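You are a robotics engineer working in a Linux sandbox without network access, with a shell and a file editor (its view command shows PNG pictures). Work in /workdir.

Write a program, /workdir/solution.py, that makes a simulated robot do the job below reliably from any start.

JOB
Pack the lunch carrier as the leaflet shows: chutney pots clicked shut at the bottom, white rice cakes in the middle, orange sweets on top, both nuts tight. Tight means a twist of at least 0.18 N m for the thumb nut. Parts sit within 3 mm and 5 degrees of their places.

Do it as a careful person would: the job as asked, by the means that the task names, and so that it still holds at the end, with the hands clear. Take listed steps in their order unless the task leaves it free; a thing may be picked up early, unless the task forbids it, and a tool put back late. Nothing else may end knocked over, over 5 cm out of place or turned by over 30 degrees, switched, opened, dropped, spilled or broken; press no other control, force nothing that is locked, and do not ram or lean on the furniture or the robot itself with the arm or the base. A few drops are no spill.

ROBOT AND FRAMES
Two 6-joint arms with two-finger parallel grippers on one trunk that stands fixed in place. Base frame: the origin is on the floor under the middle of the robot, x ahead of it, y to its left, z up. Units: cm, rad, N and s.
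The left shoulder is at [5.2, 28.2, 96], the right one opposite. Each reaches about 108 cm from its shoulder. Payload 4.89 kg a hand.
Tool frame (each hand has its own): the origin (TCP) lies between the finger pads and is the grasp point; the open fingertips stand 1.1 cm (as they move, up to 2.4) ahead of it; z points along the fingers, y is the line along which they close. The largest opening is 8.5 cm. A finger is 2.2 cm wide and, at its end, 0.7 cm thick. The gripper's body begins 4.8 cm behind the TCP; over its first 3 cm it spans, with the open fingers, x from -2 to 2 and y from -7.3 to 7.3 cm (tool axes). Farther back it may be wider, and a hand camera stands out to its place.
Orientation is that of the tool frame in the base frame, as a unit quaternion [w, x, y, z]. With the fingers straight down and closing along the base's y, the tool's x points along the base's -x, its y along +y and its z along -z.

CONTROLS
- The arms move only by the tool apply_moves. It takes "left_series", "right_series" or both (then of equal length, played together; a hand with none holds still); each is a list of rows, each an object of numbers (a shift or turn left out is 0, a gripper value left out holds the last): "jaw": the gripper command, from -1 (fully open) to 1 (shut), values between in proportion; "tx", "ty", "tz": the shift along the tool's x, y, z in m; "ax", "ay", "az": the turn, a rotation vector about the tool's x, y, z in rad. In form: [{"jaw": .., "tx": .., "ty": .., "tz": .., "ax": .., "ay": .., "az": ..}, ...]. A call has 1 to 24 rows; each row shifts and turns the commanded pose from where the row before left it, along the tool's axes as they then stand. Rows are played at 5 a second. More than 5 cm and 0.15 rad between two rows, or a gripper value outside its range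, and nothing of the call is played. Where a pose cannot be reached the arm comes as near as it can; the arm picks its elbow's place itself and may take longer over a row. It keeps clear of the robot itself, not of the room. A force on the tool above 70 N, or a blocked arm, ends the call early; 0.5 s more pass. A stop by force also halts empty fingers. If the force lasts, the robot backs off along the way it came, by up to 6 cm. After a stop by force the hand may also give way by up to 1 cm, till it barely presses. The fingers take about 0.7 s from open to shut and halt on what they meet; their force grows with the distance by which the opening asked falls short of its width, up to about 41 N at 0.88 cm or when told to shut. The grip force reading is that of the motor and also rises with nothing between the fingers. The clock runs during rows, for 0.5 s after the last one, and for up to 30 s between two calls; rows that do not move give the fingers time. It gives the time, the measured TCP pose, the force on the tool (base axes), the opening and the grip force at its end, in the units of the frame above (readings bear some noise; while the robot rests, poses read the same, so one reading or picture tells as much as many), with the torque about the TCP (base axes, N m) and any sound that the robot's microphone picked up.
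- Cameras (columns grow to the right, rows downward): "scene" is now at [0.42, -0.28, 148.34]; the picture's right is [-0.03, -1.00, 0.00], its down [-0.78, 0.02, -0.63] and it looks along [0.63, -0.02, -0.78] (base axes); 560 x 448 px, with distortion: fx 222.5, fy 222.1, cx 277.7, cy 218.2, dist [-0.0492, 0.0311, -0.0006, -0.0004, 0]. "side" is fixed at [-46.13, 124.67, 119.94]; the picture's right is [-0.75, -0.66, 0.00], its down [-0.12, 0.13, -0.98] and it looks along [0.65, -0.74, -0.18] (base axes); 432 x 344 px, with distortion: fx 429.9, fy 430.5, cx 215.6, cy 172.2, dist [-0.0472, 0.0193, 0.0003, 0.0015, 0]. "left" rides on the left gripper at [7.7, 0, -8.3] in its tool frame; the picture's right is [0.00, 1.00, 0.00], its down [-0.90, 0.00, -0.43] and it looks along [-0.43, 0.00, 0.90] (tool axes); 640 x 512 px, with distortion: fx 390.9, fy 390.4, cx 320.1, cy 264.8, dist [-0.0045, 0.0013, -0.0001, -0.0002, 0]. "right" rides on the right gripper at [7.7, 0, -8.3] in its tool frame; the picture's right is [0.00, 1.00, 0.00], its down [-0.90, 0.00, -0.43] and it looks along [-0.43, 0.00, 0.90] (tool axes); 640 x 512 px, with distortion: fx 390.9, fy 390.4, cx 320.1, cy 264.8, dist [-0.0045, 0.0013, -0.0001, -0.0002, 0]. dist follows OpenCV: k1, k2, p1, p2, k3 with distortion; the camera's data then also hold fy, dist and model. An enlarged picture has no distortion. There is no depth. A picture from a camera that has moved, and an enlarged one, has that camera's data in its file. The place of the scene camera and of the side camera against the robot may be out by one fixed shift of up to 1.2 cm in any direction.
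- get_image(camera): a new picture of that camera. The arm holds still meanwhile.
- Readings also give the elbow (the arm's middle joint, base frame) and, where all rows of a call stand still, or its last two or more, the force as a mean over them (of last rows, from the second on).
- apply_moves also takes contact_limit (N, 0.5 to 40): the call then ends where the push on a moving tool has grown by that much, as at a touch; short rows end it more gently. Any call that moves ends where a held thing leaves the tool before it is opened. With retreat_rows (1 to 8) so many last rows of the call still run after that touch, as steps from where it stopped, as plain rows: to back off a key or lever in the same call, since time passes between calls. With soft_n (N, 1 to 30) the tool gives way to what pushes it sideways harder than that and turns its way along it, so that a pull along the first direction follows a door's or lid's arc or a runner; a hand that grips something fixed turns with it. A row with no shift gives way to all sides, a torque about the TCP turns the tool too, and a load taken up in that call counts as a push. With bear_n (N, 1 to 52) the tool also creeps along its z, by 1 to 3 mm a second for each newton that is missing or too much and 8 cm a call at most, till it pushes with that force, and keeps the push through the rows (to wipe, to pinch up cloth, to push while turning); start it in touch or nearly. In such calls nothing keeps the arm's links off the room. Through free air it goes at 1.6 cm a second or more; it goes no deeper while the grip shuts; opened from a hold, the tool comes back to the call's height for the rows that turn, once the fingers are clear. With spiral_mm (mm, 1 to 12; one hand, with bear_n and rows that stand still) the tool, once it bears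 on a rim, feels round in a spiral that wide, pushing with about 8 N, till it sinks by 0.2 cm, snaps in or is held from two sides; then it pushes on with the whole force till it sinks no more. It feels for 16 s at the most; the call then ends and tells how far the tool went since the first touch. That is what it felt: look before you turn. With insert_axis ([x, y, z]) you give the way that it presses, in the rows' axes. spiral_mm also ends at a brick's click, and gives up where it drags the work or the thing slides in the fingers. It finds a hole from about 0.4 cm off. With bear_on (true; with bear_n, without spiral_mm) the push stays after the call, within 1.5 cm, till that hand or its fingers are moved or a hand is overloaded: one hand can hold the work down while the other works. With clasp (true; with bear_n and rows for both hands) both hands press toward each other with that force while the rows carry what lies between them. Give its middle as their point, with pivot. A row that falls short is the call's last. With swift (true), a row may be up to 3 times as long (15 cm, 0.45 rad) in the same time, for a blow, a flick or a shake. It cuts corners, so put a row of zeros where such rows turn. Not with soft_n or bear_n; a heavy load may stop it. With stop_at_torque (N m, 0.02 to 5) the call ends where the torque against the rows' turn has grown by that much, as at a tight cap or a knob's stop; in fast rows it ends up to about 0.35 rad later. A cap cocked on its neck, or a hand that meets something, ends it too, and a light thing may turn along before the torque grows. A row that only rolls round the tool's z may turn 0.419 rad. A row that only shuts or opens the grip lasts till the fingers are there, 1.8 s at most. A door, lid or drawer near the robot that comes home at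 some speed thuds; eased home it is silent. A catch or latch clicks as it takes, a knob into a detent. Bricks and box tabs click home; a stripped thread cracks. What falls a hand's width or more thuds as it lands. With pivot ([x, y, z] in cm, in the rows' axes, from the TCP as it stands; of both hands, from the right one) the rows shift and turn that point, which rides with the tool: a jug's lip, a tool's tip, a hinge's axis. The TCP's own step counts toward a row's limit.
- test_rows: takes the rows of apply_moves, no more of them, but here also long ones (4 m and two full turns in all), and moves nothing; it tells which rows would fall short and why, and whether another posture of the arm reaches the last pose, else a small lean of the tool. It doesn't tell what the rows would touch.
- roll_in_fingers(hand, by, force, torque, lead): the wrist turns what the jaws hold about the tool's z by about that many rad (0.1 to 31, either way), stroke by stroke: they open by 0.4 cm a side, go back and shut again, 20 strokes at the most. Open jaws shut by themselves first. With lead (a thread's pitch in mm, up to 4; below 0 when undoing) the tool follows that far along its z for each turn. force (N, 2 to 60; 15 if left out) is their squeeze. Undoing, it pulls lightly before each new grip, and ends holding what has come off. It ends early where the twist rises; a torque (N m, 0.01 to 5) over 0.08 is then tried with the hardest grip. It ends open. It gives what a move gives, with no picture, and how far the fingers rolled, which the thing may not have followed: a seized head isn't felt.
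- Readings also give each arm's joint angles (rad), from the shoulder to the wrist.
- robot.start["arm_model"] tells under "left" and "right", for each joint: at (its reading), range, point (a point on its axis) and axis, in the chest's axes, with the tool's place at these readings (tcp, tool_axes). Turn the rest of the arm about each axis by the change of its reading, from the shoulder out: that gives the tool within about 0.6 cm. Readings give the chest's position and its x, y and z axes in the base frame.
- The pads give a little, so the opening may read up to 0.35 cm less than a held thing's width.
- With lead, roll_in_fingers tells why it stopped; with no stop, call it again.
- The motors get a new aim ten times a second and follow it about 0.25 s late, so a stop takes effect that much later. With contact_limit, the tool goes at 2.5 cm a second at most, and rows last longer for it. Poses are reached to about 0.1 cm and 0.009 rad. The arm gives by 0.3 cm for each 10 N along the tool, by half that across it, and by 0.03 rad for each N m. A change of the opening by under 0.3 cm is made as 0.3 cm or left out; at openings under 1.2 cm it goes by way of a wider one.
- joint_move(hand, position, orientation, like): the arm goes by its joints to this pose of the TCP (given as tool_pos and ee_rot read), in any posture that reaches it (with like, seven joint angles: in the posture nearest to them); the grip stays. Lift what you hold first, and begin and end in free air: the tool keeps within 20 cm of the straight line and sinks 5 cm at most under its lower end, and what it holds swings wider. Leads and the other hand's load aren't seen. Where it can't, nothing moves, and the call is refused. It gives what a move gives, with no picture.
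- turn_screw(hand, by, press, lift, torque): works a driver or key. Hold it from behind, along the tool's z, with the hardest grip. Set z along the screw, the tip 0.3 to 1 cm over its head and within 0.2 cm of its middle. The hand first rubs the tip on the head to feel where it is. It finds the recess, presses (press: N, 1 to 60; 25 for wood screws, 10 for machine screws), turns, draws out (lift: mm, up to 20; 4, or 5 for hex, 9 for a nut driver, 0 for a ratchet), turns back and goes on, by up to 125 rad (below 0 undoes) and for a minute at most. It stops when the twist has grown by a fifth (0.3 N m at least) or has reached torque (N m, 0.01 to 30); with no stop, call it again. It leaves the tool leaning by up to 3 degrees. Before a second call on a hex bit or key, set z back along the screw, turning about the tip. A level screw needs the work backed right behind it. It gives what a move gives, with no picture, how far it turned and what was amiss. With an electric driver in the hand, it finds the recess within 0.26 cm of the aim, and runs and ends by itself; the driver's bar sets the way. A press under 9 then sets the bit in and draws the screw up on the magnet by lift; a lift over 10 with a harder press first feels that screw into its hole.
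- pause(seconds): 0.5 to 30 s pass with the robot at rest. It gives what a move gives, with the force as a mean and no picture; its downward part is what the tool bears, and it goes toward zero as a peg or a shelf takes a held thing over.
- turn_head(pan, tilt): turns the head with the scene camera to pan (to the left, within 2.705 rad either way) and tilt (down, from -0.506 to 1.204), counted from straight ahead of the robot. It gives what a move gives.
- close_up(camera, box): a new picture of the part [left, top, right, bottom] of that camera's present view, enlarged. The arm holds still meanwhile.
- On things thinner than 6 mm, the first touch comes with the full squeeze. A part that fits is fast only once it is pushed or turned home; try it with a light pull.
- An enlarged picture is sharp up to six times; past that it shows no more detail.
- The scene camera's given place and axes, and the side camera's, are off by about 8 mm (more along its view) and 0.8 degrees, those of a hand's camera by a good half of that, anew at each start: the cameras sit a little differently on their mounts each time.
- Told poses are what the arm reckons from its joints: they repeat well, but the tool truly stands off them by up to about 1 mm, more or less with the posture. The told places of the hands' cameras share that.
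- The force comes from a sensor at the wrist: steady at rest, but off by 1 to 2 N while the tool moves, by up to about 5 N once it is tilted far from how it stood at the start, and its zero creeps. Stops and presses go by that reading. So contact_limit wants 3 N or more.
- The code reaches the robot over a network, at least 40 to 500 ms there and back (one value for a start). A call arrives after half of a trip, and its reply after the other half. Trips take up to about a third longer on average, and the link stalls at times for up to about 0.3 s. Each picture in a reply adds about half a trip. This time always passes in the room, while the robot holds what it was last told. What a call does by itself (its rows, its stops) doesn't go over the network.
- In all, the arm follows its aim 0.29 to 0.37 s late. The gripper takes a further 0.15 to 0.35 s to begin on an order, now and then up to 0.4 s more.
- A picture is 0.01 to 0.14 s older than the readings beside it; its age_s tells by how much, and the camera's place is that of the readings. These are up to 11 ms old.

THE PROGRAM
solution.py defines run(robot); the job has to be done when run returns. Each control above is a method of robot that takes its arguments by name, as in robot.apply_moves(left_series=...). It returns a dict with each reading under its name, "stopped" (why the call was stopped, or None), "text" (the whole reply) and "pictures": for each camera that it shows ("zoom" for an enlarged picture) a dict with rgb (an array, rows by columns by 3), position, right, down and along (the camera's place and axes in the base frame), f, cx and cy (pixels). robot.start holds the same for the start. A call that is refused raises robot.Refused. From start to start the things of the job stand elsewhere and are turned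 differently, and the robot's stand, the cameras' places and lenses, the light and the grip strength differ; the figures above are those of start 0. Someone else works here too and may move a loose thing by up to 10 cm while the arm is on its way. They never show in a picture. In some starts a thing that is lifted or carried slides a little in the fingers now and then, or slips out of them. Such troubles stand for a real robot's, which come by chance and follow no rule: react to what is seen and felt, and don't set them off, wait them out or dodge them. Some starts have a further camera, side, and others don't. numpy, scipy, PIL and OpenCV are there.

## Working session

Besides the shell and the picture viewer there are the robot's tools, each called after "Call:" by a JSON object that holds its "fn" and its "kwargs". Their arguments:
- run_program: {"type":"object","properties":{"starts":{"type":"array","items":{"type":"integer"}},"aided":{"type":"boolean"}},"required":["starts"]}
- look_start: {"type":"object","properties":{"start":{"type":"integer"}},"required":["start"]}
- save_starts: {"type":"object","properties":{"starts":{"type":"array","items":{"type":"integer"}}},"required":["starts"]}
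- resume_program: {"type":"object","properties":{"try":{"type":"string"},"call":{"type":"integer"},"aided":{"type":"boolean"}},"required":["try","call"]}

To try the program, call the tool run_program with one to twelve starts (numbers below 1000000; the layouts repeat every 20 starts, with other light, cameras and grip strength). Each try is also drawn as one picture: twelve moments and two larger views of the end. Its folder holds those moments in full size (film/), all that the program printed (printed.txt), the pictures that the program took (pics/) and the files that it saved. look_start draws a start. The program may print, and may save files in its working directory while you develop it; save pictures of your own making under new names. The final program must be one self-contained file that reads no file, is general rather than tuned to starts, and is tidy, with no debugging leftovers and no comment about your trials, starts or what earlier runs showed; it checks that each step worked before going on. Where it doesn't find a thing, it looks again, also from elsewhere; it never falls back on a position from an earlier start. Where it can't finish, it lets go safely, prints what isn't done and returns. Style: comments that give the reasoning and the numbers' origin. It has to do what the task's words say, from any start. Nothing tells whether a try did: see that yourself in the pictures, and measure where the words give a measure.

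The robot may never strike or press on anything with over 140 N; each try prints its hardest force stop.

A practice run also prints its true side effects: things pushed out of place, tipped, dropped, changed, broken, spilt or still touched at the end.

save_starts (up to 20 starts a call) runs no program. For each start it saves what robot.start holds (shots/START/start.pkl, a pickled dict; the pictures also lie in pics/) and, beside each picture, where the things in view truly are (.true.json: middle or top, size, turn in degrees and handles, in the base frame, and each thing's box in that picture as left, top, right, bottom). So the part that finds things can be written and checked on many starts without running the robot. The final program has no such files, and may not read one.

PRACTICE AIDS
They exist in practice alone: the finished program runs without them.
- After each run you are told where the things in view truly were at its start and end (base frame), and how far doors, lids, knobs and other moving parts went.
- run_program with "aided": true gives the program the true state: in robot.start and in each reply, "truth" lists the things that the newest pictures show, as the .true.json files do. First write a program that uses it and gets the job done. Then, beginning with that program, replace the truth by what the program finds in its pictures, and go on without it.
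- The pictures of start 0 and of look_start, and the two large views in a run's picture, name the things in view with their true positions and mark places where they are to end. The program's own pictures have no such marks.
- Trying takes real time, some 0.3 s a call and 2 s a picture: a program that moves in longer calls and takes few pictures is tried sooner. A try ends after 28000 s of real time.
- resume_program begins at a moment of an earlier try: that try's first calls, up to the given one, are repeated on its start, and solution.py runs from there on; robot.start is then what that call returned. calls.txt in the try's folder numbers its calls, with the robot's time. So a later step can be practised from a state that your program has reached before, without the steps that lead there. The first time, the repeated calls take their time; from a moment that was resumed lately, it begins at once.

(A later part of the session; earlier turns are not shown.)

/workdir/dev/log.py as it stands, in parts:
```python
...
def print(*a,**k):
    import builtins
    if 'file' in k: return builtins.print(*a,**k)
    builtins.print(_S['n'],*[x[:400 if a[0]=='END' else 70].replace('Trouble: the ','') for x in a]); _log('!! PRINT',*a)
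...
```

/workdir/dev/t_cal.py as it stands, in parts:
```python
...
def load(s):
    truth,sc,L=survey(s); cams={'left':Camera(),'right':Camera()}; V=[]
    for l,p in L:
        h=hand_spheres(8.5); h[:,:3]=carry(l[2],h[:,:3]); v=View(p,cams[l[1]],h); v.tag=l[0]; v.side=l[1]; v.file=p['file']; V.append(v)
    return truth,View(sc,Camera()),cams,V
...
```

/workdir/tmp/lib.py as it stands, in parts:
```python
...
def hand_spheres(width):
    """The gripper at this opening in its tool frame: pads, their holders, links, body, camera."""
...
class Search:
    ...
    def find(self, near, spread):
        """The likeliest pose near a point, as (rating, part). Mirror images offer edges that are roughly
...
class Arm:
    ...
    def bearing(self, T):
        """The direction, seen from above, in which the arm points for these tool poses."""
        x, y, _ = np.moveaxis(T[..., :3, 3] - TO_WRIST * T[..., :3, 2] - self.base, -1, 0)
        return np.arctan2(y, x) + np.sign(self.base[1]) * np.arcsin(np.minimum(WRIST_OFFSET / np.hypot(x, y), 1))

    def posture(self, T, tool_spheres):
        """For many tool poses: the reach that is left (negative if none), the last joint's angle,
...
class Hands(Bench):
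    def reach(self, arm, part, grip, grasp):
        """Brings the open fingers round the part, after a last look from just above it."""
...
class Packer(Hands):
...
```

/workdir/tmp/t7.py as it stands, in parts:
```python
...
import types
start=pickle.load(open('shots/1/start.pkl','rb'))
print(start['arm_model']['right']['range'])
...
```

```bash
cd /workdir && cat src/g_pack.py
```

```text
# ---------------------------------------------------------------- handling things

LEANS = np.radians((0, 10, -10, 20, -20, 30, -30, 40, -40, 50, -50))
# How far a part may slide and turn in the fingers, along and about its own axes.
IN_HAND = {TIN: (0.2, 0.1, 0.3, 0.02, 0.04, 0.02), LID: (0.2, 0.2, 0.3, 0.03, 0.03, 0.03),
           HANDLE: (0.25, 0.08, 0.3, 0.02, 0.04, 0.01)}


class Hands(Bench):

    def reach(self, arm, part, grip, grasp):
        """Brings the open fingers round the part, after a last look from just above it."""
        above = 5.0 if isinstance(grip, Pinch) else max(part.kind.height + 2, 5.5) - grip.tip
        freedom = (0.1, 0.1, 0.1, 0, 0, 0) if isinstance(grip, Pinch) else flat(part.kind)
        arm.jaws(grip.wide)
        self.go(arm, withdrawn(part.T @ grasp, above))
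        supposed = part.T
        if not self.see(part, arm.look(0.5), freedom) and not isinstance(grip, Pinch) or apart(part.T, supposed) > 0.6:
            raise Trouble(f"the {part.kind.name} is not where it was")
        arm.settle(withdrawn(part.T @ grasp, above))
        way = (part.T @ grasp - withdrawn(part.T @ grasp, above))[:3, 3]
        goal = pose(way) @ arm.aim
        if arm.move(goal, step=0.5, feel=5) and np.linalg.norm((arm.aim - goal)[:3, 3]) > 0.4:
            raise Trouble(f"the fingers met something on the way to the {part.kind.name}")

    def pick(self, arm, part, grip, grasp):
        self.reach(arm, part, grip, grasp)
        for asked in grip.asked - 0.05 * np.arange(5):
            # Food is gripped no harder than needed. The jaws make no small steps, so they start afresh.
            arm.jaws(max(asked, 0), gently=part.kind is CAKE)
            if arm.read("gripper_force") > 1.0:
                break
            arm.jaws(grip.loose)
        arm.grip = grip
        if not arm.holding:
            raise Trouble(f"the fingers missed the {part.kind.name}")
        arm.held, arm.held_at, arm.taken_from = part, inv(arm.pose) @ part.T, part.T
        self.check_hold(arm, play=0.5)      # the closing fingers push the part to their middle
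        arm.move(pose(self.way_out(part)) @ arm.aim, step=0.7)

    def way_out(self, part):
        """The first move with a part: up, unless it lies beside the carrier and under its eyelets,
        by which it would lift the tins."""
        frame = self.placed[0].T
        overhang = min((self.placed[self.tier].T - frame)[2, 3] + 3, 12)
        for x in RODS if self.tier and np.linalg.norm((part.middle - frame[:3, 3])[:2]) > 6.2 else ():
            rod = carry(frame, stroke((x, 0, 0), (x, 0, overhang), count=40))
            if 0 < part.distance(rod).min() < 1.15:
                return (*2.5 * unit((part.middle - rod[0])[:2]), 0.7)
        return 0, 0, 2

    def check_hold(self, arm, play=0.15):
        """Measures how the part sits in the fingers now. So close up, half the pixels are plenty,
        and faint edges in the hand's shadow stand out better. One picture tells little about
        depth, so a slide is believed only where it fits clearly better than a firm hold."""
        part = arm.held
        if not arm.holding:
            raise Trouble(f"the {part.kind.name} has slipped out")
        if isinstance(arm.grip, Pinch):
            return
        views, others = [arm.look(0.5)], [other for other in self.parts if other is not part]
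        firm, slid = (Part(part.kind, part.T, part.kind.held) for _ in range(2))
        slide = IN_HAND.get(part.kind, (0.06, 0.04, 0.3, 0, 0, 0))
        agreed, fit = max((locate(firm, views, play * flat(part.kind), others), firm),
                          (locate(slid, views, slide, others) - 0.07, slid), key=first)
        if agreed > SEEN:
            part.T, arm.held_at = fit.T, inv(arm.pose) @ fit.T

    def lower(self, arm, goal, height):
        """Sets the held part down by feel. The arm stops late, so the last stretch is slow. An early
        touch within 0.9 cm may come from a slide in the fingers; the next look decides."""
        part = arm.held
        arm.settle(raised(goal @ inv(arm.held_at), height), arm.held_at[:3, 3])
        if not arm.sink(height - 0.4, feel=4):
            arm.sink(0.55, feel=3, step=0.08)
        if part.T[2, 3] - goal[2, 3] > 0.9:
            raise Trouble(f"the {part.kind.name} does not go down")

    def let_go(self, arm, rise):
        self.parts.remove(arm.held)
        self.last_seen, arm.held = arm.held.middle, None
        arm.jaws(arm.grip.loose)
        arm.move(withdrawn(arm.aim, rise), step=1.5)

    def set_down(self, arm, goal):
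        part = arm.held
        self.go(arm, raised(goal @ inv(arm.held_at), 5.5))
        self.check_hold(arm)
        self.lower(arm, goal, 5.5)
        self.let_go(arm, 6)
        self.parts.append(Part(part.kind, goal))

    def free_spots(self, part):
        """Poses on the near side of the table with the most room all round."""
        grid = plan_grid(self.table.T[:2, 3], self.table.kind.radius, self.table.T[2, 3], 3.0).reshape(-1, 3)
        grid = grid[(grid[:, 0] < self.table.T[0, 3] - 5) & (self.table.distance(grid) < 0.01)]
        spots = np.array([level(p, yaw) for p in grid for yaw in np.arange(0, part.kind.period + 0.01, np.pi / 8)])
        points = part.kind.bulk[::3] @ spots[:, :3, :3].transpose(0, 2, 1) + spots[:, None, :3, 3]
        room = [-2 * self.table.beside(points)]
        room += [other.beside(points) - 5 * (other.kind in (FRAME, LEAFLET)) for other in self.parts if other is not part]
        room = np.min(room, axis=(0, 2))
        return [spots[k] for k in np.argsort(-room)[:4] if room[k] > 2]

    def set_aside(self, part, limit):
        """Takes a part to a free spot, if that is less awkward than limit; tells whether it did."""
        goals = [T for spot in self.free_spots(part) for T in alike(part.kind, spot)]
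        cost, arm, start, grasp, goal = plan_transfer(self.arms, part, goals, self.obstacles, LEANS)
        if cost < limit:
            part.T = start
            self.pick(arm, part, GRIPS[part.kind], grasp)
            self.set_down(arm, goal)
        return cost < limit

    def rescue(self, part):
        cost, arm, grip, grasp, goal = plan_rescue(self.arms, part, self.free_spots(part), self.obstacles)
        if np.isinf(cost):
            raise Trouble(f"no way to take hold of the {part.kind.name}")
        self.pick(arm, part, grip, grasp)
        self.set_down(arm, goal)

    def clear_ground(self):
        """Moves what the growing carrier would fence in, such as the handle that lies between it
        and the leaflet. Spots are scarce until the first tin is on, so what can wait for that does."""
        full = Part(Kind("carrier", [block(ROD_TOP - 1 if self.tier else TIN.height + 0.6, 6.2)]), self.placed[0].T)
        for part in self.loose:
            if apart(part.T, full.T) < 18:
                goals = alike(part.kind, raised(full.T, ROD_TOP + 3))
                later = plan_transfer(self.arms, part, goals, self.obstacles + [full], LEANS)[0]
                if later > 1.5:
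                    self.set_aside(part, later - 1)

    def empty_hand(self, arm):
        """Puts back what the hand holds, or else sets it down on what is under it, and backs off."""
        if arm.held and arm.holding:
            try:
                return self.set_down(arm, arm.taken_from)
            except Trouble:
                if arm.held and arm.holding:
                    arm.sink(arm.held.middle[2] - self.table.T[2, 3], feel=4, step=0.3)
        rise = 5 if arm.posture(raised(arm.aim, 5)[None], np.zeros((0, 4)))[0] > 1 else 0
        if arm.held:
            self.let_go(arm, rise)
        else:
            arm.jaws(min(arm.width + 0.6, OPEN))
            arm.move(withdrawn(arm.aim, rise), step=1.5)


# ---------------------------------------------------------------- the job

FEELING_ROUND = [pose(), *all_round(0, y=0.15)[::6]]
# A nut takes just under six turns down to the handle. The nuts lie outside the tins' rim, so one alone would
# tip the lid, and the other would shake the food in grinding it flat: both are first run just short of home.
STROKES, STROKE = 18, 2.07
# N m. The first must be reached and is over the 0.18 asked for by twice the reading's noise; the second
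# is the aim, as far as the fingers do not slip.
SNUG, FIRM = 0.23, 0.32
HOLD_DOWN = 25      # N, some three times the carrier's weight


class Packer(Hands):

    def __init__(self, robot):
        super().__init__(robot)
        self.attempts = dict.fromkeys(STEPS, 0)
        self.fastened = set()   # steps whose pot lid has clicked or whose nut is run down
        self.to_tighten = [15, 14]
        self.gap = 0.0          # by how much too high a nut has met the handle

    def seat(self, step):
        """Where the part of this step is to go. What it sits on may itself be a millimetre out; making up
        for half of that leaves it near its place on both counts. A shut lid takes its pot along."""
        kind, base, offset = STEPS[step]
        under = self.placed[base].T
        share = 1 if kind is CAP and step in self.fastened else 0.5
        return (pose(share * (self.seat(base) - under)[:3, 3]) @ under if base else under) @ level(offset)

    def accept(self, step, part):
        """Counts the part as placed if it sits well within the 3 mm allowed: half of that at first, a little
        more with each new attempt. The rods see to it for what is threaded on them. A fastened part sits
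        lower than it was set down."""
        kind, base, _ = STEPS[step]
        off = inv(self.seat(step)) @ part.T
        allowed = np.clip(0.11 + 0.04 * self.attempts[step], 0.15, 0.25) if base else 0.7
        # An eyelet that lies beside its rod is out by at least 1.3 cm.
        unthreaded = kind.period and np.hypot(*off[:2, 3]) + ROD_X * abs(wrap(heading(off), kind.period)) > 0.9
        if part.kind is kind and np.hypot(*off[:2, 3]) < allowed and -0.9 < off[2, 3] < 0.25 and not unthreaded:
            self.placed[step] = part
        return step in self.placed

    def confirm(self, step, view):
        """Looks for the part of this step at its place, unless all of its kind are known to be elsewhere."""
        kind = STEPS[step][0]
        part = self.placed.pop(step, Part(kind, self.seat(step)))
        self.parts = [other for other in self.parts if other.kind is not kind or np.linalg.norm(other.middle - part.middle) > 0.7]
        if kind in self.missing and self.see(part, view, flat(kind)):
            self.parts.append(part)
            self.accept(step, part)
        return step in self.placed

    def inspect(self):
        """Looks down on the carrier, and notes which parts of the open tier are in their places;
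        tells whether the carrier is there."""
        frame, view = self.placed[0], None
        for arm in sorted(self.arms, key=lambda arm: arm.parked):
            yaw = heading(arm.aim @ FINGERS_DOWN)
            yaw += wrap(heading(frame.T) + np.pi / 2 - yaw, np.pi)      # a rod on either side of the fingers
            view = view or self.view(arm, carry(frame.T, (0, 0, ROD_TOP)), 21, yaw, -0.44)
        if not view:
            raise Trouble("no hand gets over the carrier")
        contents = list(itertools.takewhile(lambda step: not STEPS[step][0].period, range(self.tier + 1, len(STEPS) + 1)))
        filled = self.next_step and self.next_step not in contents
        # The lid has much the outline of the open tin: what tells is that it hides the contents.
        covered = filled and not any(self.see(self.placed[step], view, flat(STEPS[step][0]) / 6) for step in contents[-2:])
        seen = covered and self.confirm(self.next_step, view)
        if not seen and (seen := self.follow_carrier(view, FLAT / 2)):
            astray = self.covers or filled and STEPS[self.next_step][0] in self.missing      # and may lie on top
            for step in reversed(contents):
                hidden = step in self.placed and (astray or STEPS[step][0] is POT and any(
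                    apart(cap.T, self.placed[step].T) < 2 for cap in self.all(CAP)))
                if STEPS[step][1] in self.placed and not hidden:
                    self.confirm(step, view)
        return self.find_rods(view) or seen

    def survey(self, yaw):
        """Looks at everything afresh, and closely at what has come to lie somewhere new."""
        before = self.loose
        views = [view for arm in self.arms for view in self.overview(arm, yaw)]
        self.take_stock(views)
        for part in self.loose:
            if not any(old.kind is part.kind and apart(old.T, part.T) < 0.5 for old in before):
                self.examine(part)
        seen = self.inspect()
        for kind in self.missing:
            if kind in GRIPS:
                self.seek(kind, views)
        if not seen and not any(apart(part.T, self.placed[0].T) < ROD_X for part in self.loose):
            raise Trouble("the carrier is not in sight")

    def fetch(self, kind, seat):
        """Picks up a loose part of this kind in a grasp that suits the seat: one that lies in or on
        something if there is one, else the handiest. Where that is hard, the part is set down on
        a free spot first, and taken anew."""
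        for last_chance in (False, True):
            parts = [part for part in self.loose if part.kind is kind]
            if not parts:
                raise Trouble(f"no {kind.name} in sight")
            parts = [part for part in parts if part.T[2, 3] > self.stand(kind, part.T)[2, 3] + 0.25] or parts
            plans = [(*plan_transfer(self.arms, part, alike(kind, seat), self.obstacles, LEANS[:5]), part) for part in parts]
            cost, arm, start, grasp, goal, part = min(plans, key=first)
            if cost < 4 or last_chance or apart(part.T, seat) < 1 or not self.set_aside(part, cost - 1):
                break
        if np.isinf(cost):
            self.rescue(part)
            raise Trouble(f"the {kind.name} had to be freed first")
        part.T = start
        self.pick(arm, part, GRIPS[kind], grasp)
        return arm, goal

    def put(self, step):
        """Takes the part over its place, aims by a picture that shows both, and sets it down."""
        kind, base, _ = STEPS[step]
        if kind is NUT:
            self.fastened.discard(step)
        arm, goal = self.fetch(kind, self.seat(step))
        turn = inv(self.seat(step)) @ goal
        if base == 0:   # high enough to show the rods' tips, then just over them
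            rods = self.placed[0].T[2, 3] + ROD_TOP - goal[2, 3]
            high, low = rods + (3.5 if kind is NUT else 2.5), rods + 0.7 - (3.4 if kind is TIN else 0)
        else:
            high, low = self.placed[self.tier].T[2, 3] + TIN.height + 2 - goal[2, 3], (1.6 if kind is CAP else 1.0)
        aside = pose((-3 if kind is LID else 0, 0, 0))      # right over the carrier, the lid would hide it
        self.go(arm, raised(goal @ inv(arm.held_at), high) @ aside)
        self.check_hold(arm)
        view = arm.look()
        if not self.follow_carrier(view, (0.12, 0.12, 0, 0, 0, 0.003)):
            raise Trouble("the carrier is not where it was")
        if kind is NUT:
            self.find_rods(view)
        elif base != self.tier:
            self.see(self.placed[base], view, (0.05, 0.05, 0, 0, 0, 0))
        arm.settle(raised(self.seat(step) @ turn @ inv(arm.held_at), high), arm.held_at[:3, 3])
        if arm.sink(high - low, feel=4):
            raise Trouble(f"the {kind.name} met something over its place")
        self.check_hold(arm)
        for shift in FEELING_ROUND:
            self.lower(arm, self.seat(step) @ turn @ shift, low)
            if kind is not NUT or arm.held.T[2, 3] - goal[2, 3] < 0.22:     # on the rod's tip, a nut is 0.4 too high
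                break
        else:
            raise Trouble("the thumb nut does not go onto its rod")
        self.let_go(arm, 7)
        self.attempts[step] += 1
        self.inspect()
        if step not in self.placed and not any(apart(part.T, goal) < 1 for part in self.loose):
            raise Trouble(f"the {kind.name} is not in its place")

    def press_shut(self, cap):
        """Presses on the middle of the lid with the shut fingers, no harder than it takes."""
        arm = self.busy
        arm.jaws(0)
        on_top = hand_pose(carry(cap.T, (0, 0, CAP.height + fingertip(0))), heading(arm.aim @ FINGERS_DOWN))
        self.go(arm, raised(on_top, 3))
        arm.settle(raised(on_top, 0.5))
        for force in (25, 40):
            arm.sink(2.7, feel=force, step=0.12)
            arm.move(raised(on_top, 0.5), step=0.5)
            if "snap" in arm.heard:
                return
        raise Trouble("the pot lid did not click")

    def hold_down(self, arm, tool):
        """Presses the carrier onto the table. Left alone it rocks at each new grip on a nut, which makes
        the food creep out of its places, and it turns along with a nut that comes tight."""
        arm.jaws(0)
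        self.go(arm, raised(tool, 3))
        arm.settle(raised(tool, 0.5))
        wanted, along = arm.force + (0, 0, HOLD_DOWN), tool[:3, 2]
        if not arm.sink(1.1, feel=3, step=0.08):
            raise Trouble("the handle is not where it was")
        for _ in range(3):      # the arm gives by 0.015 cm per N across the tool, and by twice that along it
            missing = wanted - arm.force
            arm.move(pose(-0.015 * (missing + along * (along @ missing))) @ arm.aim, step=0.2)
        if wanted[2] - arm.force[2] > HOLD_DOWN / 2:
            raise Trouble("the fingers have slid off the handle")
        arm.pressing = True

    def grip_nut(self, arm, width):
        arm.jaws(width)
        if not arm.holding:
            raise Trouble("the fingers missed the thumb nut")

    def run_down(self, arm, step):
        """Screws the nut down with a light grip. After each stroke the hand follows it down, and gives
        way to the rod's sideways push, which brings it onto the rod's axis."""
        nut, descent = self.placed[step], PITCH * STROKE / (2 * np.pi)
        for done in range(round((self.seat(step) - nut.T)[2, 3] / descent), STROKES):
            push = -arm.force
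            self.grip_nut(arm, arm.grip.width - 0.2)
            push += arm.force
            home = arm.twist(STROKE, 0.3, stop_at_torque=SNUG / 2)
            push += arm.force
            arm.jaws(arm.grip.loose)
            if home:
                self.gap = max(self.gap, descent * (STROKES - done))
                return
            shift = pose((*0.006 * (push - arm.force)[:2], -descent))
            arm.twist(-STROKE)
            arm.move(shift @ arm.aim)
            nut.T = shift @ nut.T

    def tighten(self, arm):
        """Turns the nut on in small steps and reads the twist at rest, since it peaks in motion. Weak
        fingers slip from rib to rib of the knurl (eight steps), so they give up one rib after it is snug."""
        twists = []
        for _ in range(4):
            free = arm.read("moment")[2]
            self.grip_nut(arm, 0)
            for _ in range(20):
                arm.twist(STROKE / 20, 0.04)
                twists.append(arm.read("moment")[2] - free)
                if twists[-1] > FIRM or max(twists[:-9], default=0) > SNUG:
                    return arm.jaws(arm.grip.loose)
            arm.jaws(arm.grip.loose)
            arm.twist(-STROKE)
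        raise Trouble("the thumb nut does not come tight")

    @contextlib.contextmanager
    def both_hands(self, nut, point):
        """Gives an arm whose open fingers stand round the nut, while the other presses down on point."""
        plans = []
        for arm in self.arms:
            cost, _, start, grasp, _ = plan_transfer([arm], nut, alike(NUT, nut.T), self.obstacles, [0])
            if np.isfinite(cost):
                extra, hold = plan_hold(self.other(arm), point, arm, start @ grasp, self.obstacles)
                plans.append((cost + extra, arm, start, grasp, hold))
        if np.isinf(min(map(first, plans), default=np.inf)):
            raise Trouble("the hands do not both get at the carrier")
        _, arm, nut.T, grasp, hold = min(plans, key=first)
        helper, arm.grip = self.other(arm), GRIPS[NUT]
        self.hold_down(helper, hold)
        try:
            self.reach(arm, nut, arm.grip, grasp)
            arm.jaws(arm.grip.loose)
            arm.twist(-STROKE / 2)
            yield arm
            arm.move(raised(arm.aim, 5), step=1.5)
            self.park(arm)
        finally:
            helper.pressing = False
            helper.move(raised(hold, 0.5), step=0.2)

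    def advance(self):
        """Does the next thing that the job needs."""
        fallen = [part for part in self.loose if tilt(part.T) > 0.02]
        unfastened = [step for step, part in self.placed.items() if part.kind in (CAP, NUT) and step not in self.fastened]
        if fallen:
            self.rescue(max(fallen, key=lambda part: part.middle[2]))
            if not self.examine(self.parts[-1]):
                raise Trouble("what was set down has rolled away")
            self.inspect()
        elif any(apart(part.T, self.placed[0].T) > 1 and self.set_aside(part, np.inf) for part in self.covers):
            self.inspect()      # its fall may have shaken the food
        elif unfastened:
            part = self.placed[unfastened[0]]
            if part.kind is CAP:
                self.press_shut(part)
            else:
                bar = carry(self.placed[self.tier].T, (0, 0, 5.1))
                with self.both_hands(part, bar + (bar - part.middle) * (0.2, 0.2, 0)) as arm:
                    self.run_down(arm, unfastened[0])
            self.fastened.add(unfastened[0])
            if not self.inspect():
                raise Trouble("the carrier is not where it was")
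        elif self.next_step:
            if any(self.accept(self.next_step, part) for part in self.loose):   # it has fallen into place
                return
            for arm in self.arms:
                arm.heard = ""
            if STEPS[self.next_step][0] is TIN:
                self.clear_ground()
            self.put(self.next_step)
        else:
            # A finger on the handle falsifies the feel of a nut that bears on it, so it goes on the other nut.
            nut = self.placed[self.to_tighten[0]]
            other = max(self.all(NUT), key=lambda part: apart(part.T, nut.T))
            with self.both_hands(nut, carry(other.T, (0, 0, NUT.height))) as arm:
                self.tighten(arm)
            del self.to_tighten[0]

    def undone(self):
        return ([f"placing a {kind.name} (step {step})" for step, (kind, _, _) in STEPS.items() if step not in self.placed]
                + [f"fastening a {kind.name} (step {step})" for step, (kind, _, _) in STEPS.items()
                   if kind in (CAP, NUT) and step not in self.fastened]
                + [f"tightening a thumb nut (step {step})" for step in self.to_tighten])

    def pack(self):
        """After any trouble the hand is emptied and the table looked over, each time from other sides."""
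        disturbed, fewest, tries = False, len(self.undone()), 0
        while self.undone() and tries < 20:
            try:
                if disturbed and self.busy:
                    self.empty_hand(self.busy)
                if disturbed or not self.placed:
                    (self.survey if self.placed else self.prepare)(0.8 * wrap(tries, 3))
                disturbed = False
                self.advance()
            except (Trouble, self.robot.Refused) as trouble:
                print(f"Trouble: {trouble}.")
                disturbed = True
            left = len(self.undone())
            fewest, tries = min(fewest, left), 0 if left < fewest else tries + 1

    def stand_back(self):
        for arm in (self.busy, self.other(self.busy)) if self.busy else ():
            try:
                if arm.held:
                    self.empty_hand(arm)
                self.park(arm)
            except (Trouble, self.robot.Refused) as trouble:
                print(f"The {arm.side} hand could not be drawn back: {trouble}.")


def run(robot):
    packer = Packer(robot)
    packer.pack()
    packer.stand_back()
    undone = packer.undone() + ["seating the tins, as a nut came tight too early"] * (packer.gap > 0.3)
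    print(f"Not done: {', '.join(undone)}." if undone else "The carrier is packed.")
```

```bash
cd /workdir && python3 -c "
import pickle,re,collections
D=pickle.load(open('runs/063_start1/reach.pkl','rb'))
c=collections.Counter(re.sub(r'-?[\d.]+','N',d[3])[:260] for d in D)
for k,v in c.most_common(12): print(v,k)
print([d[3] for d in D if 'short' in d[3]][:2])
"
```

```text
514 every row is in reach
2 left hand would fall short: row N (row N: the arm would meet the robot's body; short by N cm and N rad; no clear posture reaches the last pose from here; it does with the tool turned by [N, N, N] rad about the base axes)
2 right hand would fall short: row N, N, N, N, N, N (row N: the arm would meet the other arm; short by N cm and N rad; another posture of the arm reaches the last pose)
1 left hand would fall short: row N, N (row N: the arm would meet the robot's body; short by N cm and N rad; no clear posture reaches the last pose from here; it does with the tool turned by [N, N, N] rad about the base axes)
1 right hand would fall short: row N, N, N, N (row N: the arm would meet the other arm; short by N cm and N rad; no clear posture reaches the last pose from here; it does with the tool turned by [N, N, N] rad about the base axes)
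["left hand would fall short: row 23 (row 23: the arm would meet the robot's body; short by 1.0 cm and 0.122 rad; no clear posture reaches the last pose from here; it does with the tool turned by [0.07, -0.14, -0.209] rad about the base axes)", "left hand would fall short: row 23 (row 23: the arm would meet the robot's body; short by 4.0 cm and 0.087 rad; no clear posture reaches the last pose from here; it does with the tool turned by [-0.105, 0.07, -0.227] rad about the base axes)"]
```

```bash
cd /workdir && cat > tmp/t8.py <<'E'
import sys; sys.path.insert(0,'dev')
from t_wide import *
import types,re
start=pickle.load(open('shots/1/start.pkl','rb'))
D=pickle.load(open('runs/063_start1/reach.pkl','rb'))
b=Packer(types.SimpleNamespace(start=start))
F=[]
for side,base,P,t in D:
    arm=b.arms[side=='right']
    sp,roll,mid,rad=arm.posture(P,hand_spheres(8.5)); be=arm.bearing(P)
    d=(np.linalg.norm(mid[:,:-12,None]-mid[:,None,-6:],axis=3)-rad[:-12,None]-4.6).min((1,2))
    z=P[:,:3,2]; ah=z[:,0]*np.cos(be)+z[:,1]*np.sin(be); le=(-z[:,0]*np.sin(be)+z[:,1]*np.cos(be))*np.sign(base[1])
    bad='short' in t
    if bad:
        k=int(re.search(r'row (\d+)',t).group(1)); print(side,P[k,:3,3].round(0),'sp %.0f roll %.2f ah %.2f out %.2f self %.1f'%(sp[k],roll[k],ah[k],le[k],d[k]),t[t.find('the arm'):][:40])
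    else: F.append(np.c_[sp,roll,ah,le,d])
F=np.vstack(F); print(len(F)); print(F[np.argsort(F[:,4])[:12]].round(2)); print(F[np.argsort(-F[:,3])[:12]].round(2))
E
OMP_NUM_THREADS=1 python3 tmp/t8.py; OMP_NUM_THREADS=1 python3 tmp/t7.py; grep -n "out of reach" runs/062_start101/log.txt | head -5 | cut -c1-400; grep -n "out of reach" runs/059*/log.txt | head -3 | cut -c1-400
```

```text
left [62. 13. 82.] sp 22 roll 2.15 ah -0.22 out 0.88 self 1.0 the arm would meet the robot's body; sho
left [ 41. -31.  77.] sp 20 roll -0.26 ah 0.68 out 0.57 self 3.3 the arm would meet the robot's body; sho
left [73. 26. 94.] sp 21 roll 2.33 ah -0.04 out 0.87 self 1.4 the arm would meet the robot's body; sho
right [51. 20. 92.] sp 9 roll 0.53 ah -0.12 out 0.52 self 3.4 the arm would meet the other arm; short 
right [57. 29. 90.] sp 7 roll -0.19 ah 0.16 out 0.47 self 3.5 the arm would meet the other arm; short 
right [56. 21. 93.] sp 2 roll -1.20 ah -0.27 out 0.62 self 2.9 the arm would meet the other arm; short 
10668
[[41.19  0.7   0.24  0.88 -2.04]
 [41.02  0.57  0.19  0.86 -1.93]
 [45.99 -0.59  0.07  0.83 -1.44]
 [40.41  0.46  0.15  0.84 -1.35]
 [15.98 -0.36  0.06  0.86 -1.32]
 [23.32 -0.88  0.1   0.82 -0.79]
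 [27.1  -0.33  0.13  0.84 -0.77]
 [ 5.7  -0.23 -0.23  0.86 -0.73]
 [ 7.01  0.9  -0.1   0.82 -0.7 ]
 [22.19 -0.7   0.02  0.78 -0.5 ]
 [39.48  0.37  0.11  0.82 -0.5 ]
 [ 6.56  0.8  -0.16  0.78 -0.49]]
[[23.16  2.81 -0.07  0.89  1.81]
 [47.57 -0.05 -0.12  0.88  0.66]
 [27.76 -0.31  0.08  0.88  1.86]
 [23.11 -2.77 -0.11  0.88  1.86]
 [41.19  0.7   0.24  0.88 -2.04]
 [24.03  1.9   0.09  0.87  1.9 ]
 [32.79 -2.81 -0.02  0.87  1.9 ]
 [10.82 -0.02 -0.26  0.87  0.76]
 [ 4.1   1.68  0.08  0.86  1.95]
 [41.02  0.57  0.19  0.86 -1.93]
 [ 5.7  -0.23 -0.23  0.86 -0.73]
 [15.98 -0.36  0.06  0.86 -1.32]]
[[-2.96706, 2.96706], [-1.65806, 1.95477], [0.0, 0.0], [0.03491, 2.86234], [-1.15192, 4.76475], [-2.96706, 2.96706], [-3.05433, 3.05433]]
[ 41. -47. 110.] spare 37 roll -0.54  z: ahead 0.00 left 0.00 self 4.1
[ 43. -40. 107.] spare 42 roll -0.38  z: ahead 0.12 left 0.00 self 4.1
[ 46. -33. 103.] spare 45 roll -0.23  z: ahead 0.24 left -0.03 self 4.1
[ 48. -26. 100.] spare 47 roll -0.10  z: ahead 0.35 left -0.10 self 4.1
[ 50. -19.  96.] spare 48 roll -0.01  z: ahead 0.44 left -0.19 self 4.1
[ 53. -12.  93.] spare 46 roll 0.04  z: ahead 0.52 left -0.27 self 3.9
[55. -5. 89.] spare 42 roll 0.05  z: ahead 0.58 left -0.35 self 3.8
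[57.  2. 86.] spare 37 roll 0.03  z: ahead 0.64 left -0.42 self 3.6
[60.  9. 82.] spare 30 roll -0.02  z: ahead 0.70 left -0.46 self 3.5

[53.  2. 80.] spare 21 roll 0.43  z: ahead -0.32 left 0.16 self 4.0
[52.  2. 82.] spare 26 roll 0.60  z: ahead -0.10 left 0.07 self 4.1
[50.  3. 83.] spare 32 roll 0.85  z: ahead 0.17 left -0.20 self 4.1
[48.  5. 83.] spare 34 roll 1.09  z: ahead 0.23 left -0.55 self 3.3
[46.  6. 84.] spare 32 roll 1.36  z: ahead 0.09 left -0.84 self 2.1
[46.  6. 82.] spare 30 roll 1.50  z: ahead 0.03 left -0.91 self 1.7

4: 739 1479.0 !! TROUBLE in rescue out of reach
5: 739 1479.0 !! PRINT Trouble: out of reach.
25: 784 1604.5 !! TROUBLE in rescue out of reach
26: 784 1604.5 !! PRINT Trouble: out of reach.
48: 833 1745.5 !! TROUBLE in rescue out of reach
27: 311  674.3 !! TROUBLE in examine out of reach
28: 311  674.3 !! PRINT Trouble: out of reach.
```

```bash
cd /workdir && cat dev/log.py; cat dev/mp.py; grep -n "def hand_spheres" -A22 src/b_parts.py
```

```text
# ======== development logging (not part of the final program)
import pickle as _pk, time as _time, traceback as _tb
np.set_printoptions(precision=2, suppress=True, linewidth=200)
_N={'frame':'carrier frame','tin':'lunch tin','handle':'carrier handle','sweet':'sweet ball'}
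_S=dict(truth=None,n=0,t=0,fits=[],f=None)
def _log(*a):
    print('%4d %6.1f'%(_S['n'],_S['t']),*a,file=_S['f'],flush=True)
class _Spy:
    def __init__(s,r): s._r=r; s.start=r.start; s.Refused=r.Refused
    def __getattr__(s,name):
        def call(**k):
            r=getattr(s._r,name)(**k); _S['n']+=1; _S['t']=r.get('time',_S['t'])
            if r.get('pictures'):
                _S['truth']=r.get('truth')
                for c,p in r['pictures'].items(): p['n']='%03d_%s'%(_S['n'],c); p['truth']=r.get('truth')
            h='left' if 'left_series' in k or k.get('hand')=='left' else 'right'
            rows=k.get(h+'_series',[{}])
            if h+'_tool_pos' in r and (not _S.get('hush') or r['stopped'] or r.get('heard')) and (r['stopped'] or r.get('heard') or 'jaw' in rows[0] or 'contact_limit' in k or name!='apply_moves' or 'bear_n' in k or 'stop_at_torque' in k):
                _log('    ',name[:5],h[0],{a:b for a,b in k.items() if 'series' not in a and a!='hand'} or '',r[h+'_tool_pos'],'F',r[h+'_ft_force'],'Mz',r[h+'_moment'][2],'w',r[h+'_grip_width'],'g',r[h+'_gripper_force'],r.get('heard') or r.get('fingers rolled') or '',(r['stopped'] or '').split(': ')[-1][:50],*(['other',r[('left' if h=='right' else 'right')+'_ft_force']] if name[:4]=='roll' else []))
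            return r
        return call
_vi=View.__init__
def _vinit(s,picture,*a,**k):
    _vi(s,picture,*a,**k); s.n=picture.get('n'); s.truth=picture.get('truth')
View.__init__=_vinit
def _err(part,truth):
    T=[t for t in truth or [] if t['name']==_N.get(part.kind.name,part.kind.name)]
    if not T: return ''
    c=carry(part.T,(0,0,part.kind.height/2)); t=min(T,key=lambda t:np.linalg.norm(t['centre']-c))
    return 'err %s tilt %s'%(c-t['centre'],t['tilt'])+(' yaw %.1f'%np.degrees(wrap(heading(part.T)-np.radians(t['yaw']),np.pi)) if part.kind.period else '')
def _record(part,T0,q,freedom,by,views,others):
    _S['fits'].append(dict(kind=part.kind.name,look=([n for n in('standing','held','fallen') if getattr(part.kind,n) is part.look]+['standing'])[0],T0=T0,T=part.T,q=q,freedom=freedom,by=by,views=[(v.n,v.camera.mount,v.camera.table_tint,v.fingers,v.truth,v.rgb.shape[1]/640) for v in views],others=[(o.kind.name,o.T) for o in others if o is not part]))
_loc=locate
def locate(part,views,freedom,others=(),**k):
    T0=part.T; q=_loc(part,views,freedom,others,**k); d=inv(T0)@part.T
    by=[f.name for f in _tb.extract_stack()[:-1] if f.name not in('see','g','<genexpr>')][-1]
    _record(part,T0,q,freedom,by,views,others)
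    if len(views)<4: _log('  fit',by,part.kind.name,'q %.2f'%q+(' c %.2f'%colour_share(part,views[0]) if part.kind in(POT,CAP,SWEET) else ''),'moved',d[:3,3],np.degrees(turn_of(d)).round(1),_err(part,views[-1].truth))
    return q
_pt=plan_transfer
def plan_transfer(arms,part,*a,**k):
    t=_time.time(); r=_pt(arms,part,*a,**k)
    _log('  plan',part.kind.name,part.T[:2,3],'cost %.2f'%r[0],*([r[1].side,'lean %.0f'%np.degrees(np.arcsin(-r[3][2,0])),'yaw %.0f -> %.0f'%tuple(np.degrees(heading(T@r[3]@FINGERS_DOWN)) for T in(r[2],r[4])),r[4][:3,3]] if r[1] else []),'%.1fs'%(_time.time()-t))
    return r
def _wrap(cls,name,after=None,quiet=False):
    f=getattr(cls,name)
    def g(s,*a,**k):
        if not quiet: _log(name.upper(),*[x if isinstance(x,int) else getattr(x,'name',None) or x.kind.name for x in a if isinstance(x,(Kind,Part,int))])
        try: r=f(s,*a,**k)
        except Trouble as e: _log('!! TROUBLE in',name,e); raise
        if after: after(s,r,*a)
        return r
    setattr(cls,name,g)
def _dump(s):
    return dict(table=(s.table.T,s.table.kind.blocks),parts=[(p.kind.name,p.T) for p in s.parts],placed={k:s.parts.index(p) for k,p in s.placed.items()},fastened=set(s.fastened),tight=list(s.to_tighten),parked=[a.parked for a in s.arms],last=s.last_seen,cams=[(a.camera.mount,a.camera.table_tint,a.aim) for a in s.arms],busy=s.busy and s.arms.index(s.busy))
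def _restore(s,d):
    s.set_table(Part(Kind('table',d['table'][1]),d['table'][0])); K={k.name:k for k in KINDS}
    s.parts=[Part(K[k],T,K[k].fallen if tilt(T)>.02 else None) for k,T in d['parts']]; s.placed={k:s.parts[i] for k,i in d['placed'].items()}; s.busy=None if d['busy'] is None else s.arms[d['busy']]
    s.fastened,s.last_seen=d['fastened'],d['last']
    if d.get('parked'): s.to_tighten=d['tight']
    for i,a in enumerate(s.arms): a.parked=d['parked'][i] if 'parked' in d else a is not s.busy
    for a,(m,t,aim) in zip(s.arms,d['cams']): a.camera.mount,a.camera.table_tint,a.aim=m,t,aim
    if d['at']=='survey':
        try: s.survey(*d['args'])
        except Trouble as e: print(e)
_CK={}
def _check(name):
    f=getattr(Packer,name)
    def g(s,*a,**k):
        _CK[_S['n']]=dict(_dump(s),at=name,args=a); _pk.dump(_CK,open('ck.pkl','wb')); return f(s,*a,**k)
    setattr(Packer,name,g)
_check('advance'); _check('survey')
def _resume(*specs):
    def prepare(s,*a):
        C=[(int(x.split(':')[1]),_pk.load(open('/workdir/runs/%s/ck.pkl'%x.split(':')[0],'rb'))) for x in specs]
        n,c=min(C,key=lambda nc:sum(np.abs(a.pose-cam[2]).sum() for a,cam in zip(s.arms,nc[1][nc[0]]['cams'])))
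        _S['n']=n; _restore(s,c[n])
    Packer.prepare=prepare
for _n in('put','set_aside','survey','rescue','prepare','press_shut','run_down','tighten','empty_hand'):
    _wrap(Packer,_n)
_d=lambda p:'%s%s%s'%(p.kind.name,p.T[:3,3].round(1),'t%d'%np.degrees(tilt(p.T)) if tilt(p.T)>.01 else '')
_wrap(Bench,'calibrate',lambda s,r,a,*_:_log('  mount',a.camera.mount[:3,3],'z',r[1]))
_wrap(Bench,'take_stock',lambda s,r,*a:_log('  found',len(s.parts),*[_d(p) for p in s.parts if p not in list(s.placed.values())[1:]]))
_wrap(Bench,'examine',lambda s,r,*a:_log('  examined',r,_d(s.parts[-1]) if r else ''))
_wrap(Packer,'inspect',lambda s,r,*a:_log('  placed',*sorted(s.placed)),quiet=True)
_sf=Search.find
def _find(s,near,spread):
    t=_time.time(); r=_sf(s,near,spread); p=r[1]; q=agreement(p,s.views,s.known); truth=[t for v in s.views for t in v.truth or []]
    _record(p,pose(near),q,spread,'search',s.views,s.known)
    _log('  search',_d(p),'near',near,'views',len(s.views),'score %.2f q %.2f'%(r[0],q),_err(p,truth),'%.0fs'%(_time.time()-t)); return r
Search.find=_find
_pr=plan_rescue
def plan_rescue(arms,part,*a):
    t=_time.time(); r=_pr(arms,part,*a)
    _log('  rescue plan',_d(part),'cost %.2f'%r[0],*([r[1].side,'width',r[2].width,'hand %.0f -> %.0f'%tuple(np.degrees(tilt(T@r[3]@FINGERS_DOWN)) for T in(part.T,r[4])),'goal',r[4][:3,3],'t%d'%np.degrees(tilt(r[4]))] if r[1] else []),'%.1fs'%(_time.time()-t))
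    return r
_ph=plan_hold
def plan_hold(helper,*a):
    r=_ph(helper,*a); _log('  plan hold',helper.side,'cost %.2f'%r[0],'z',r[1][:3,2],'x',r[1][:3,0]); return r
_tw0=Arm.twist
def _tw1(s,angle,step=.4,**k):
    r=_tw0(s,angle,step,**k)
    if step<.4: _S.setdefault('M',[]).append('%.2f'%s.read('moment')[2] if step<.1 else '%.0f'%np.hypot(*s.force[:2])+'!'*r)
    return r
Arm.twist=_tw1
def _turns(name):
    f=getattr(Packer,name)
    def g(s,arm,*a):
        _S['M']=[]; _S['hush']=True
        try: return f(s,arm,*a)
        finally: _S['hush']=False; _log('  turns',name,arm.side,*_S['M'],'other',arm.reply[s.other(arm).side+'_ft_force'])
    setattr(Packer,name,g)
_turns('run_down'); _turns('tighten')
def print(*a,**k):
    import builtins
    if 'file' in k: return builtins.print(*a,**k)
    builtins.print(_S['n'],*[x[:400 if a[0]=='END' else 70].replace('Trouble: the ','') for x in a]); _log('!! PRINT',*a)
def _report(truth):
    by=lambda n:[t for t in truth if t['name']==n]
    P=lambda t:level(t['centre'],np.radians(t['yaw']))
    if not by('carrier frame'): return 'no frame'
    F=P(by('carrier frame')[0])@level((0,0,-7.5)); out=[]
    for t in truth:
        k=[k for k in GRIPS if _N.get(k.name,k.name)==t['name']]
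        if not k: continue
        k=k[0]; c=carry(inv(F),t['centre'])-(0,0,k.height/2); seats=[np.zeros(3)]
        for kk,b,o in STEPS.values(): seats.append(seats[b]+o)
        d=min((c-s+(0,0,{NUT:.6,CAP:.1}.get(k,0)) for s,st in zip(seats[1:],STEPS.values()) if st[0] is k),key=np.linalg.norm)
        out.append('%s %.2f%s'%(k.name.split()[-1],np.linalg.norm(d),'/t%d'%t['tilt'] if t['tilt'] else ''))
    return ' '.join(out)
_pa=Packer.pack
def _pack(s):
    r=_pa(s)
    if 'truth' in s.robot.start and len(s.placed)>12:
        T=[]; a=s.arms[1]; c=carry(s.placed[0].T,(0,0,6))
        for yaw,lean in ((-.7,.44),(.3,.44),(1.3,.44),(.3,-.44)):
            v=s.view(a,c,36,yaw,lean)
            for tr in (v.truth,s.robot.get_image(camera='scene')['truth'] if lean<0 else []):
                T=[u for u in T if not any(u['name']==t['name'] and np.linalg.norm(np.subtract(u['centre'],t['centre']))<1.5 for t in tr)]+list(tr)
        print('END',_report(T))
    return r
Packer.pack=_pack
_run=run
def run(robot):
    _S['f']=open('log.txt','w'); t=_time.time()
    try: _run(_Spy(robot))
    except Trouble as e: print('TROUBLE',e)
    finally:
        _pk.dump(_S['fits'],open('fits.pkl','wb')); _log('real %.0f s'%(_time.time()-t))
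import sys; sys.path.insert(0,'dev')
from data import *
run,a,b=sys.argv[1],int(sys.argv[2]),int(sys.argv[3]); ims=[]
for f in sorted(glob.glob(f'runs/{run}/pics/*.png')):
    n=int(os.path.basename(f).split('_')[0])
    if a<=n<=b:
        p=pic(f)
        if len(sys.argv)>4 and p['position'][2]>float(sys.argv[4]): continue
        im=cv2.resize(p['rgb'],None,fx=.4,fy=.4,interpolation=cv2.INTER_AREA); cv2.putText(im,'%d z%.1f'%(n,p['position'][2]),(2,14),0,.5,(255,255,0),1); ims.append(im)
mont(ims,6)
175:def hand_spheres(width):
176-    """The gripper at this opening in its tool frame: pads, their holders, links, body, camera."""
177-    y, z = width / 2, fingertip(width)
178-    knuckle = (0, np.interp(width, (0, 5.4), (5.6, 6.3)), -6.6 - 0.28 * width)
179-    finger = np.vstack(
180-        [beads((x, y + 0.35, z - 0.3), (x, y + 0.35, z - 3.5), 0.37) for x in (-0.8, 0, 0.8)]
181-        + [beads((x, y + 0.9, z - 1.05), (x, y + 0.9, z - 4), 0.42) for x in (-0.4, 0.4)]
182-        + [beads((x, y + 0.7, z - 4.45), (x, 1.3, -8), 0.7) for x in (-1.15, 0, 1.15)]
183-        + [beads((-0.75, y + 2.5, z - 5.05), (0.75, y + 2.5, z - 5.05), 0.7),
184-           beads((0, y + 2.4, z - 5.3), knuckle, 0.9), beads((0, 0.5, -7), (0, 2.5, -8.5), 2.1)])
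185-    return np.vstack([finger, finger * (1, -1, 1, 1), beads((0, 0, -12.5), (0, 0, -25), 4.3),
186-                      beads((-4, 0, -9.5), (-4, 0, -11), 2.0), [(8, 0, -10.05, 2.2)]])
```

```bash
cd /workdir && sed -n '1,4p;20,26p' runs/062_start101/log.txt | cut -c1-220; sed -n '22,28p' runs/059*/log.txt | cut -c1-220; grep -E "^ *(737|738|739|783|784)\b" runs/062_start101/calls.txt | cut -c1-400;  grep -E "^ *(310|311)\b" runs/059*/calls.txt | cut -c1-400; grep -l "out of reach" runs/*/printed.txt; grep -c "out of reach" runs/062_start101/printed.txt; grep "rescue plan" runs/062_start101/log.txt | cut -c1-200 | head -8
```

```text
 736    0.0 RESCUE handle
 736    0.0   rescue plan handle[63.2  8.2 77.3]t104 cost 2.38 right width 7.8 hand 57 -> 50 goal [49.13  5.87 74.01] t0 1.2s
 737 1470.9      apply r  [79.41, -36.75, 111.01] F [-1.8, -2.1, 1.3] Mz -0.02 w 8.52 g 0.0  
 739 1479.0 !! TROUBLE in rescue out of reach
 772 1569.3   rescue plan handle[50.7  1.5 75. ]t90 cost 4.10 right width 7.8 hand 21 -> 65 goal [46.13  5.87 74.1 ] t4 0.8s
 773 1580.1      apply r  [41.12, -47.14, 109.96] F [0.1, 0.2, 0.1] Mz 0.02 w 8.52 g 0.1  
 777 1590.9   fit reach handle q 0.89 moved [-0.07 -0.11 -0.  ] [-0.  0. -0.] 
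 781 1597.4      apply r {'contact_limit': 5} [53.24, 1.47, 75.65] F [0.4, 0.7, 0.0] Mz 0.06 w 8.52 g 0.0  
 782 1599.4      apply r  [53.29, 1.47, 75.82] F [-0.5, 0.2, 5.7] Mz 0.06 w 7.4 g 31.5  
 784 1604.5 !! TROUBLE in rescue out of reach
 784 1604.5 !! PRINT Trouble: out of reach.
 302  651.9      apply l  [68.08, 18.65, 76.57] F [-1.7, -1.6, -0.3] Mz 0.07 w 4.43 g 1.7  
 307  667.0      apply l {'contact_limit': 4} [45.77, -0.38, 76.81] F [-1.4, -1.5, -2.1] Mz 0.03 w 4.43 g 1.7  
 308  669.6      apply l {'contact_limit': 3} [45.78, -0.41, 76.27] F [-1.6, -1.6, -2.2] Mz 0.03 w 4.4 g 1.6  the force on the tool changed by as much as was as
 309  671.0      apply l  [45.79, -0.41, 76.28] F [-1.6, -1.7, -1.7] Mz 0.03 w 5.48 g 0.1  
 310  672.8 EXAMINE rice cake
 311  674.3 !! TROUBLE in examine out of reach
 311  674.3 !! PRINT Trouble: out of reach.
737 1470.9 s apply_moves
738 1474.6 s apply_moves
739 1479.0 s apply_moves
783 1601.0 s apply_moves
784 1604.5 s apply_moves
310 672.8 s apply_moves
311 674.3 s apply_moves
runs/004_start0/printed.txt
runs/005_start0/printed.txt
runs/013_start1/printed.txt
runs/013_start8/printed.txt
runs/013_start9/printed.txt
runs/014_start11/printed.txt
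runs/014_start13/printed.txt
runs/014_start15/printed.txt
runs/014_start17/printed.txt
runs/014_start18/printed.txt
runs/027_start17/printed.txt
runs/031_start2/printed.txt
runs/031_start4/printed.txt
runs/058_start82/printed.txt
runs/059_start80/printed.txt
runs/062_start101/printed.txt
21
 736    0.0   rescue plan handle[63.2  8.2 77.3]t104 cost 2.38 right width 7.8 hand 57 -> 50 goal [49.13  5.87 74.01] t0 1.2s
 772 1569.3   rescue plan handle[50.7  1.5 75. ]t90 cost 4.10 right width 7.8 hand 21 -> 65 goal [46.13  5.87 74.1 ] t4 0.8s
 823 1712.3   rescue plan handle[50.7  1.4 75.1]t91 cost 3.88 right width 7.8 hand 21 -> 65 goal [46.13  5.87 74.1 ] t4 0.9s
 870 1846.3   rescue plan handle[50.8  1.3 75. ]t91 cost 4.40 right width 7.8 hand 21 -> 65 goal [46.13  5.87 74.1 ] t4 0.8s
 920 1982.6   rescue plan handle[50.9  1.3 75.1]t91 cost 4.06 right width 7.8 hand 22 -> 65 goal [46.13  5.87 74.1 ] t4 0.8s
 971 2124.5   rescue plan handle[50.9  1.4 75.1]t90 cost 4.30 right width 7.8 hand 21 -> 65 goal [46.13  5.87 74.1 ] t4 0.8s
1019 2258.8   rescue plan handle[50.9  1.3 75.1]t91 cost 4.58 right width 7.8 hand 21 -> 65 goal [46.13  5.87 74.1 ] t4 0.8s
1067 2392.7   rescue plan handle[51.   1.2 75.1]t90 cost 4.55 right width 7.8 hand 21 -> 65 goal [46.13  5.87 74.1 ] t4 0.8s
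```

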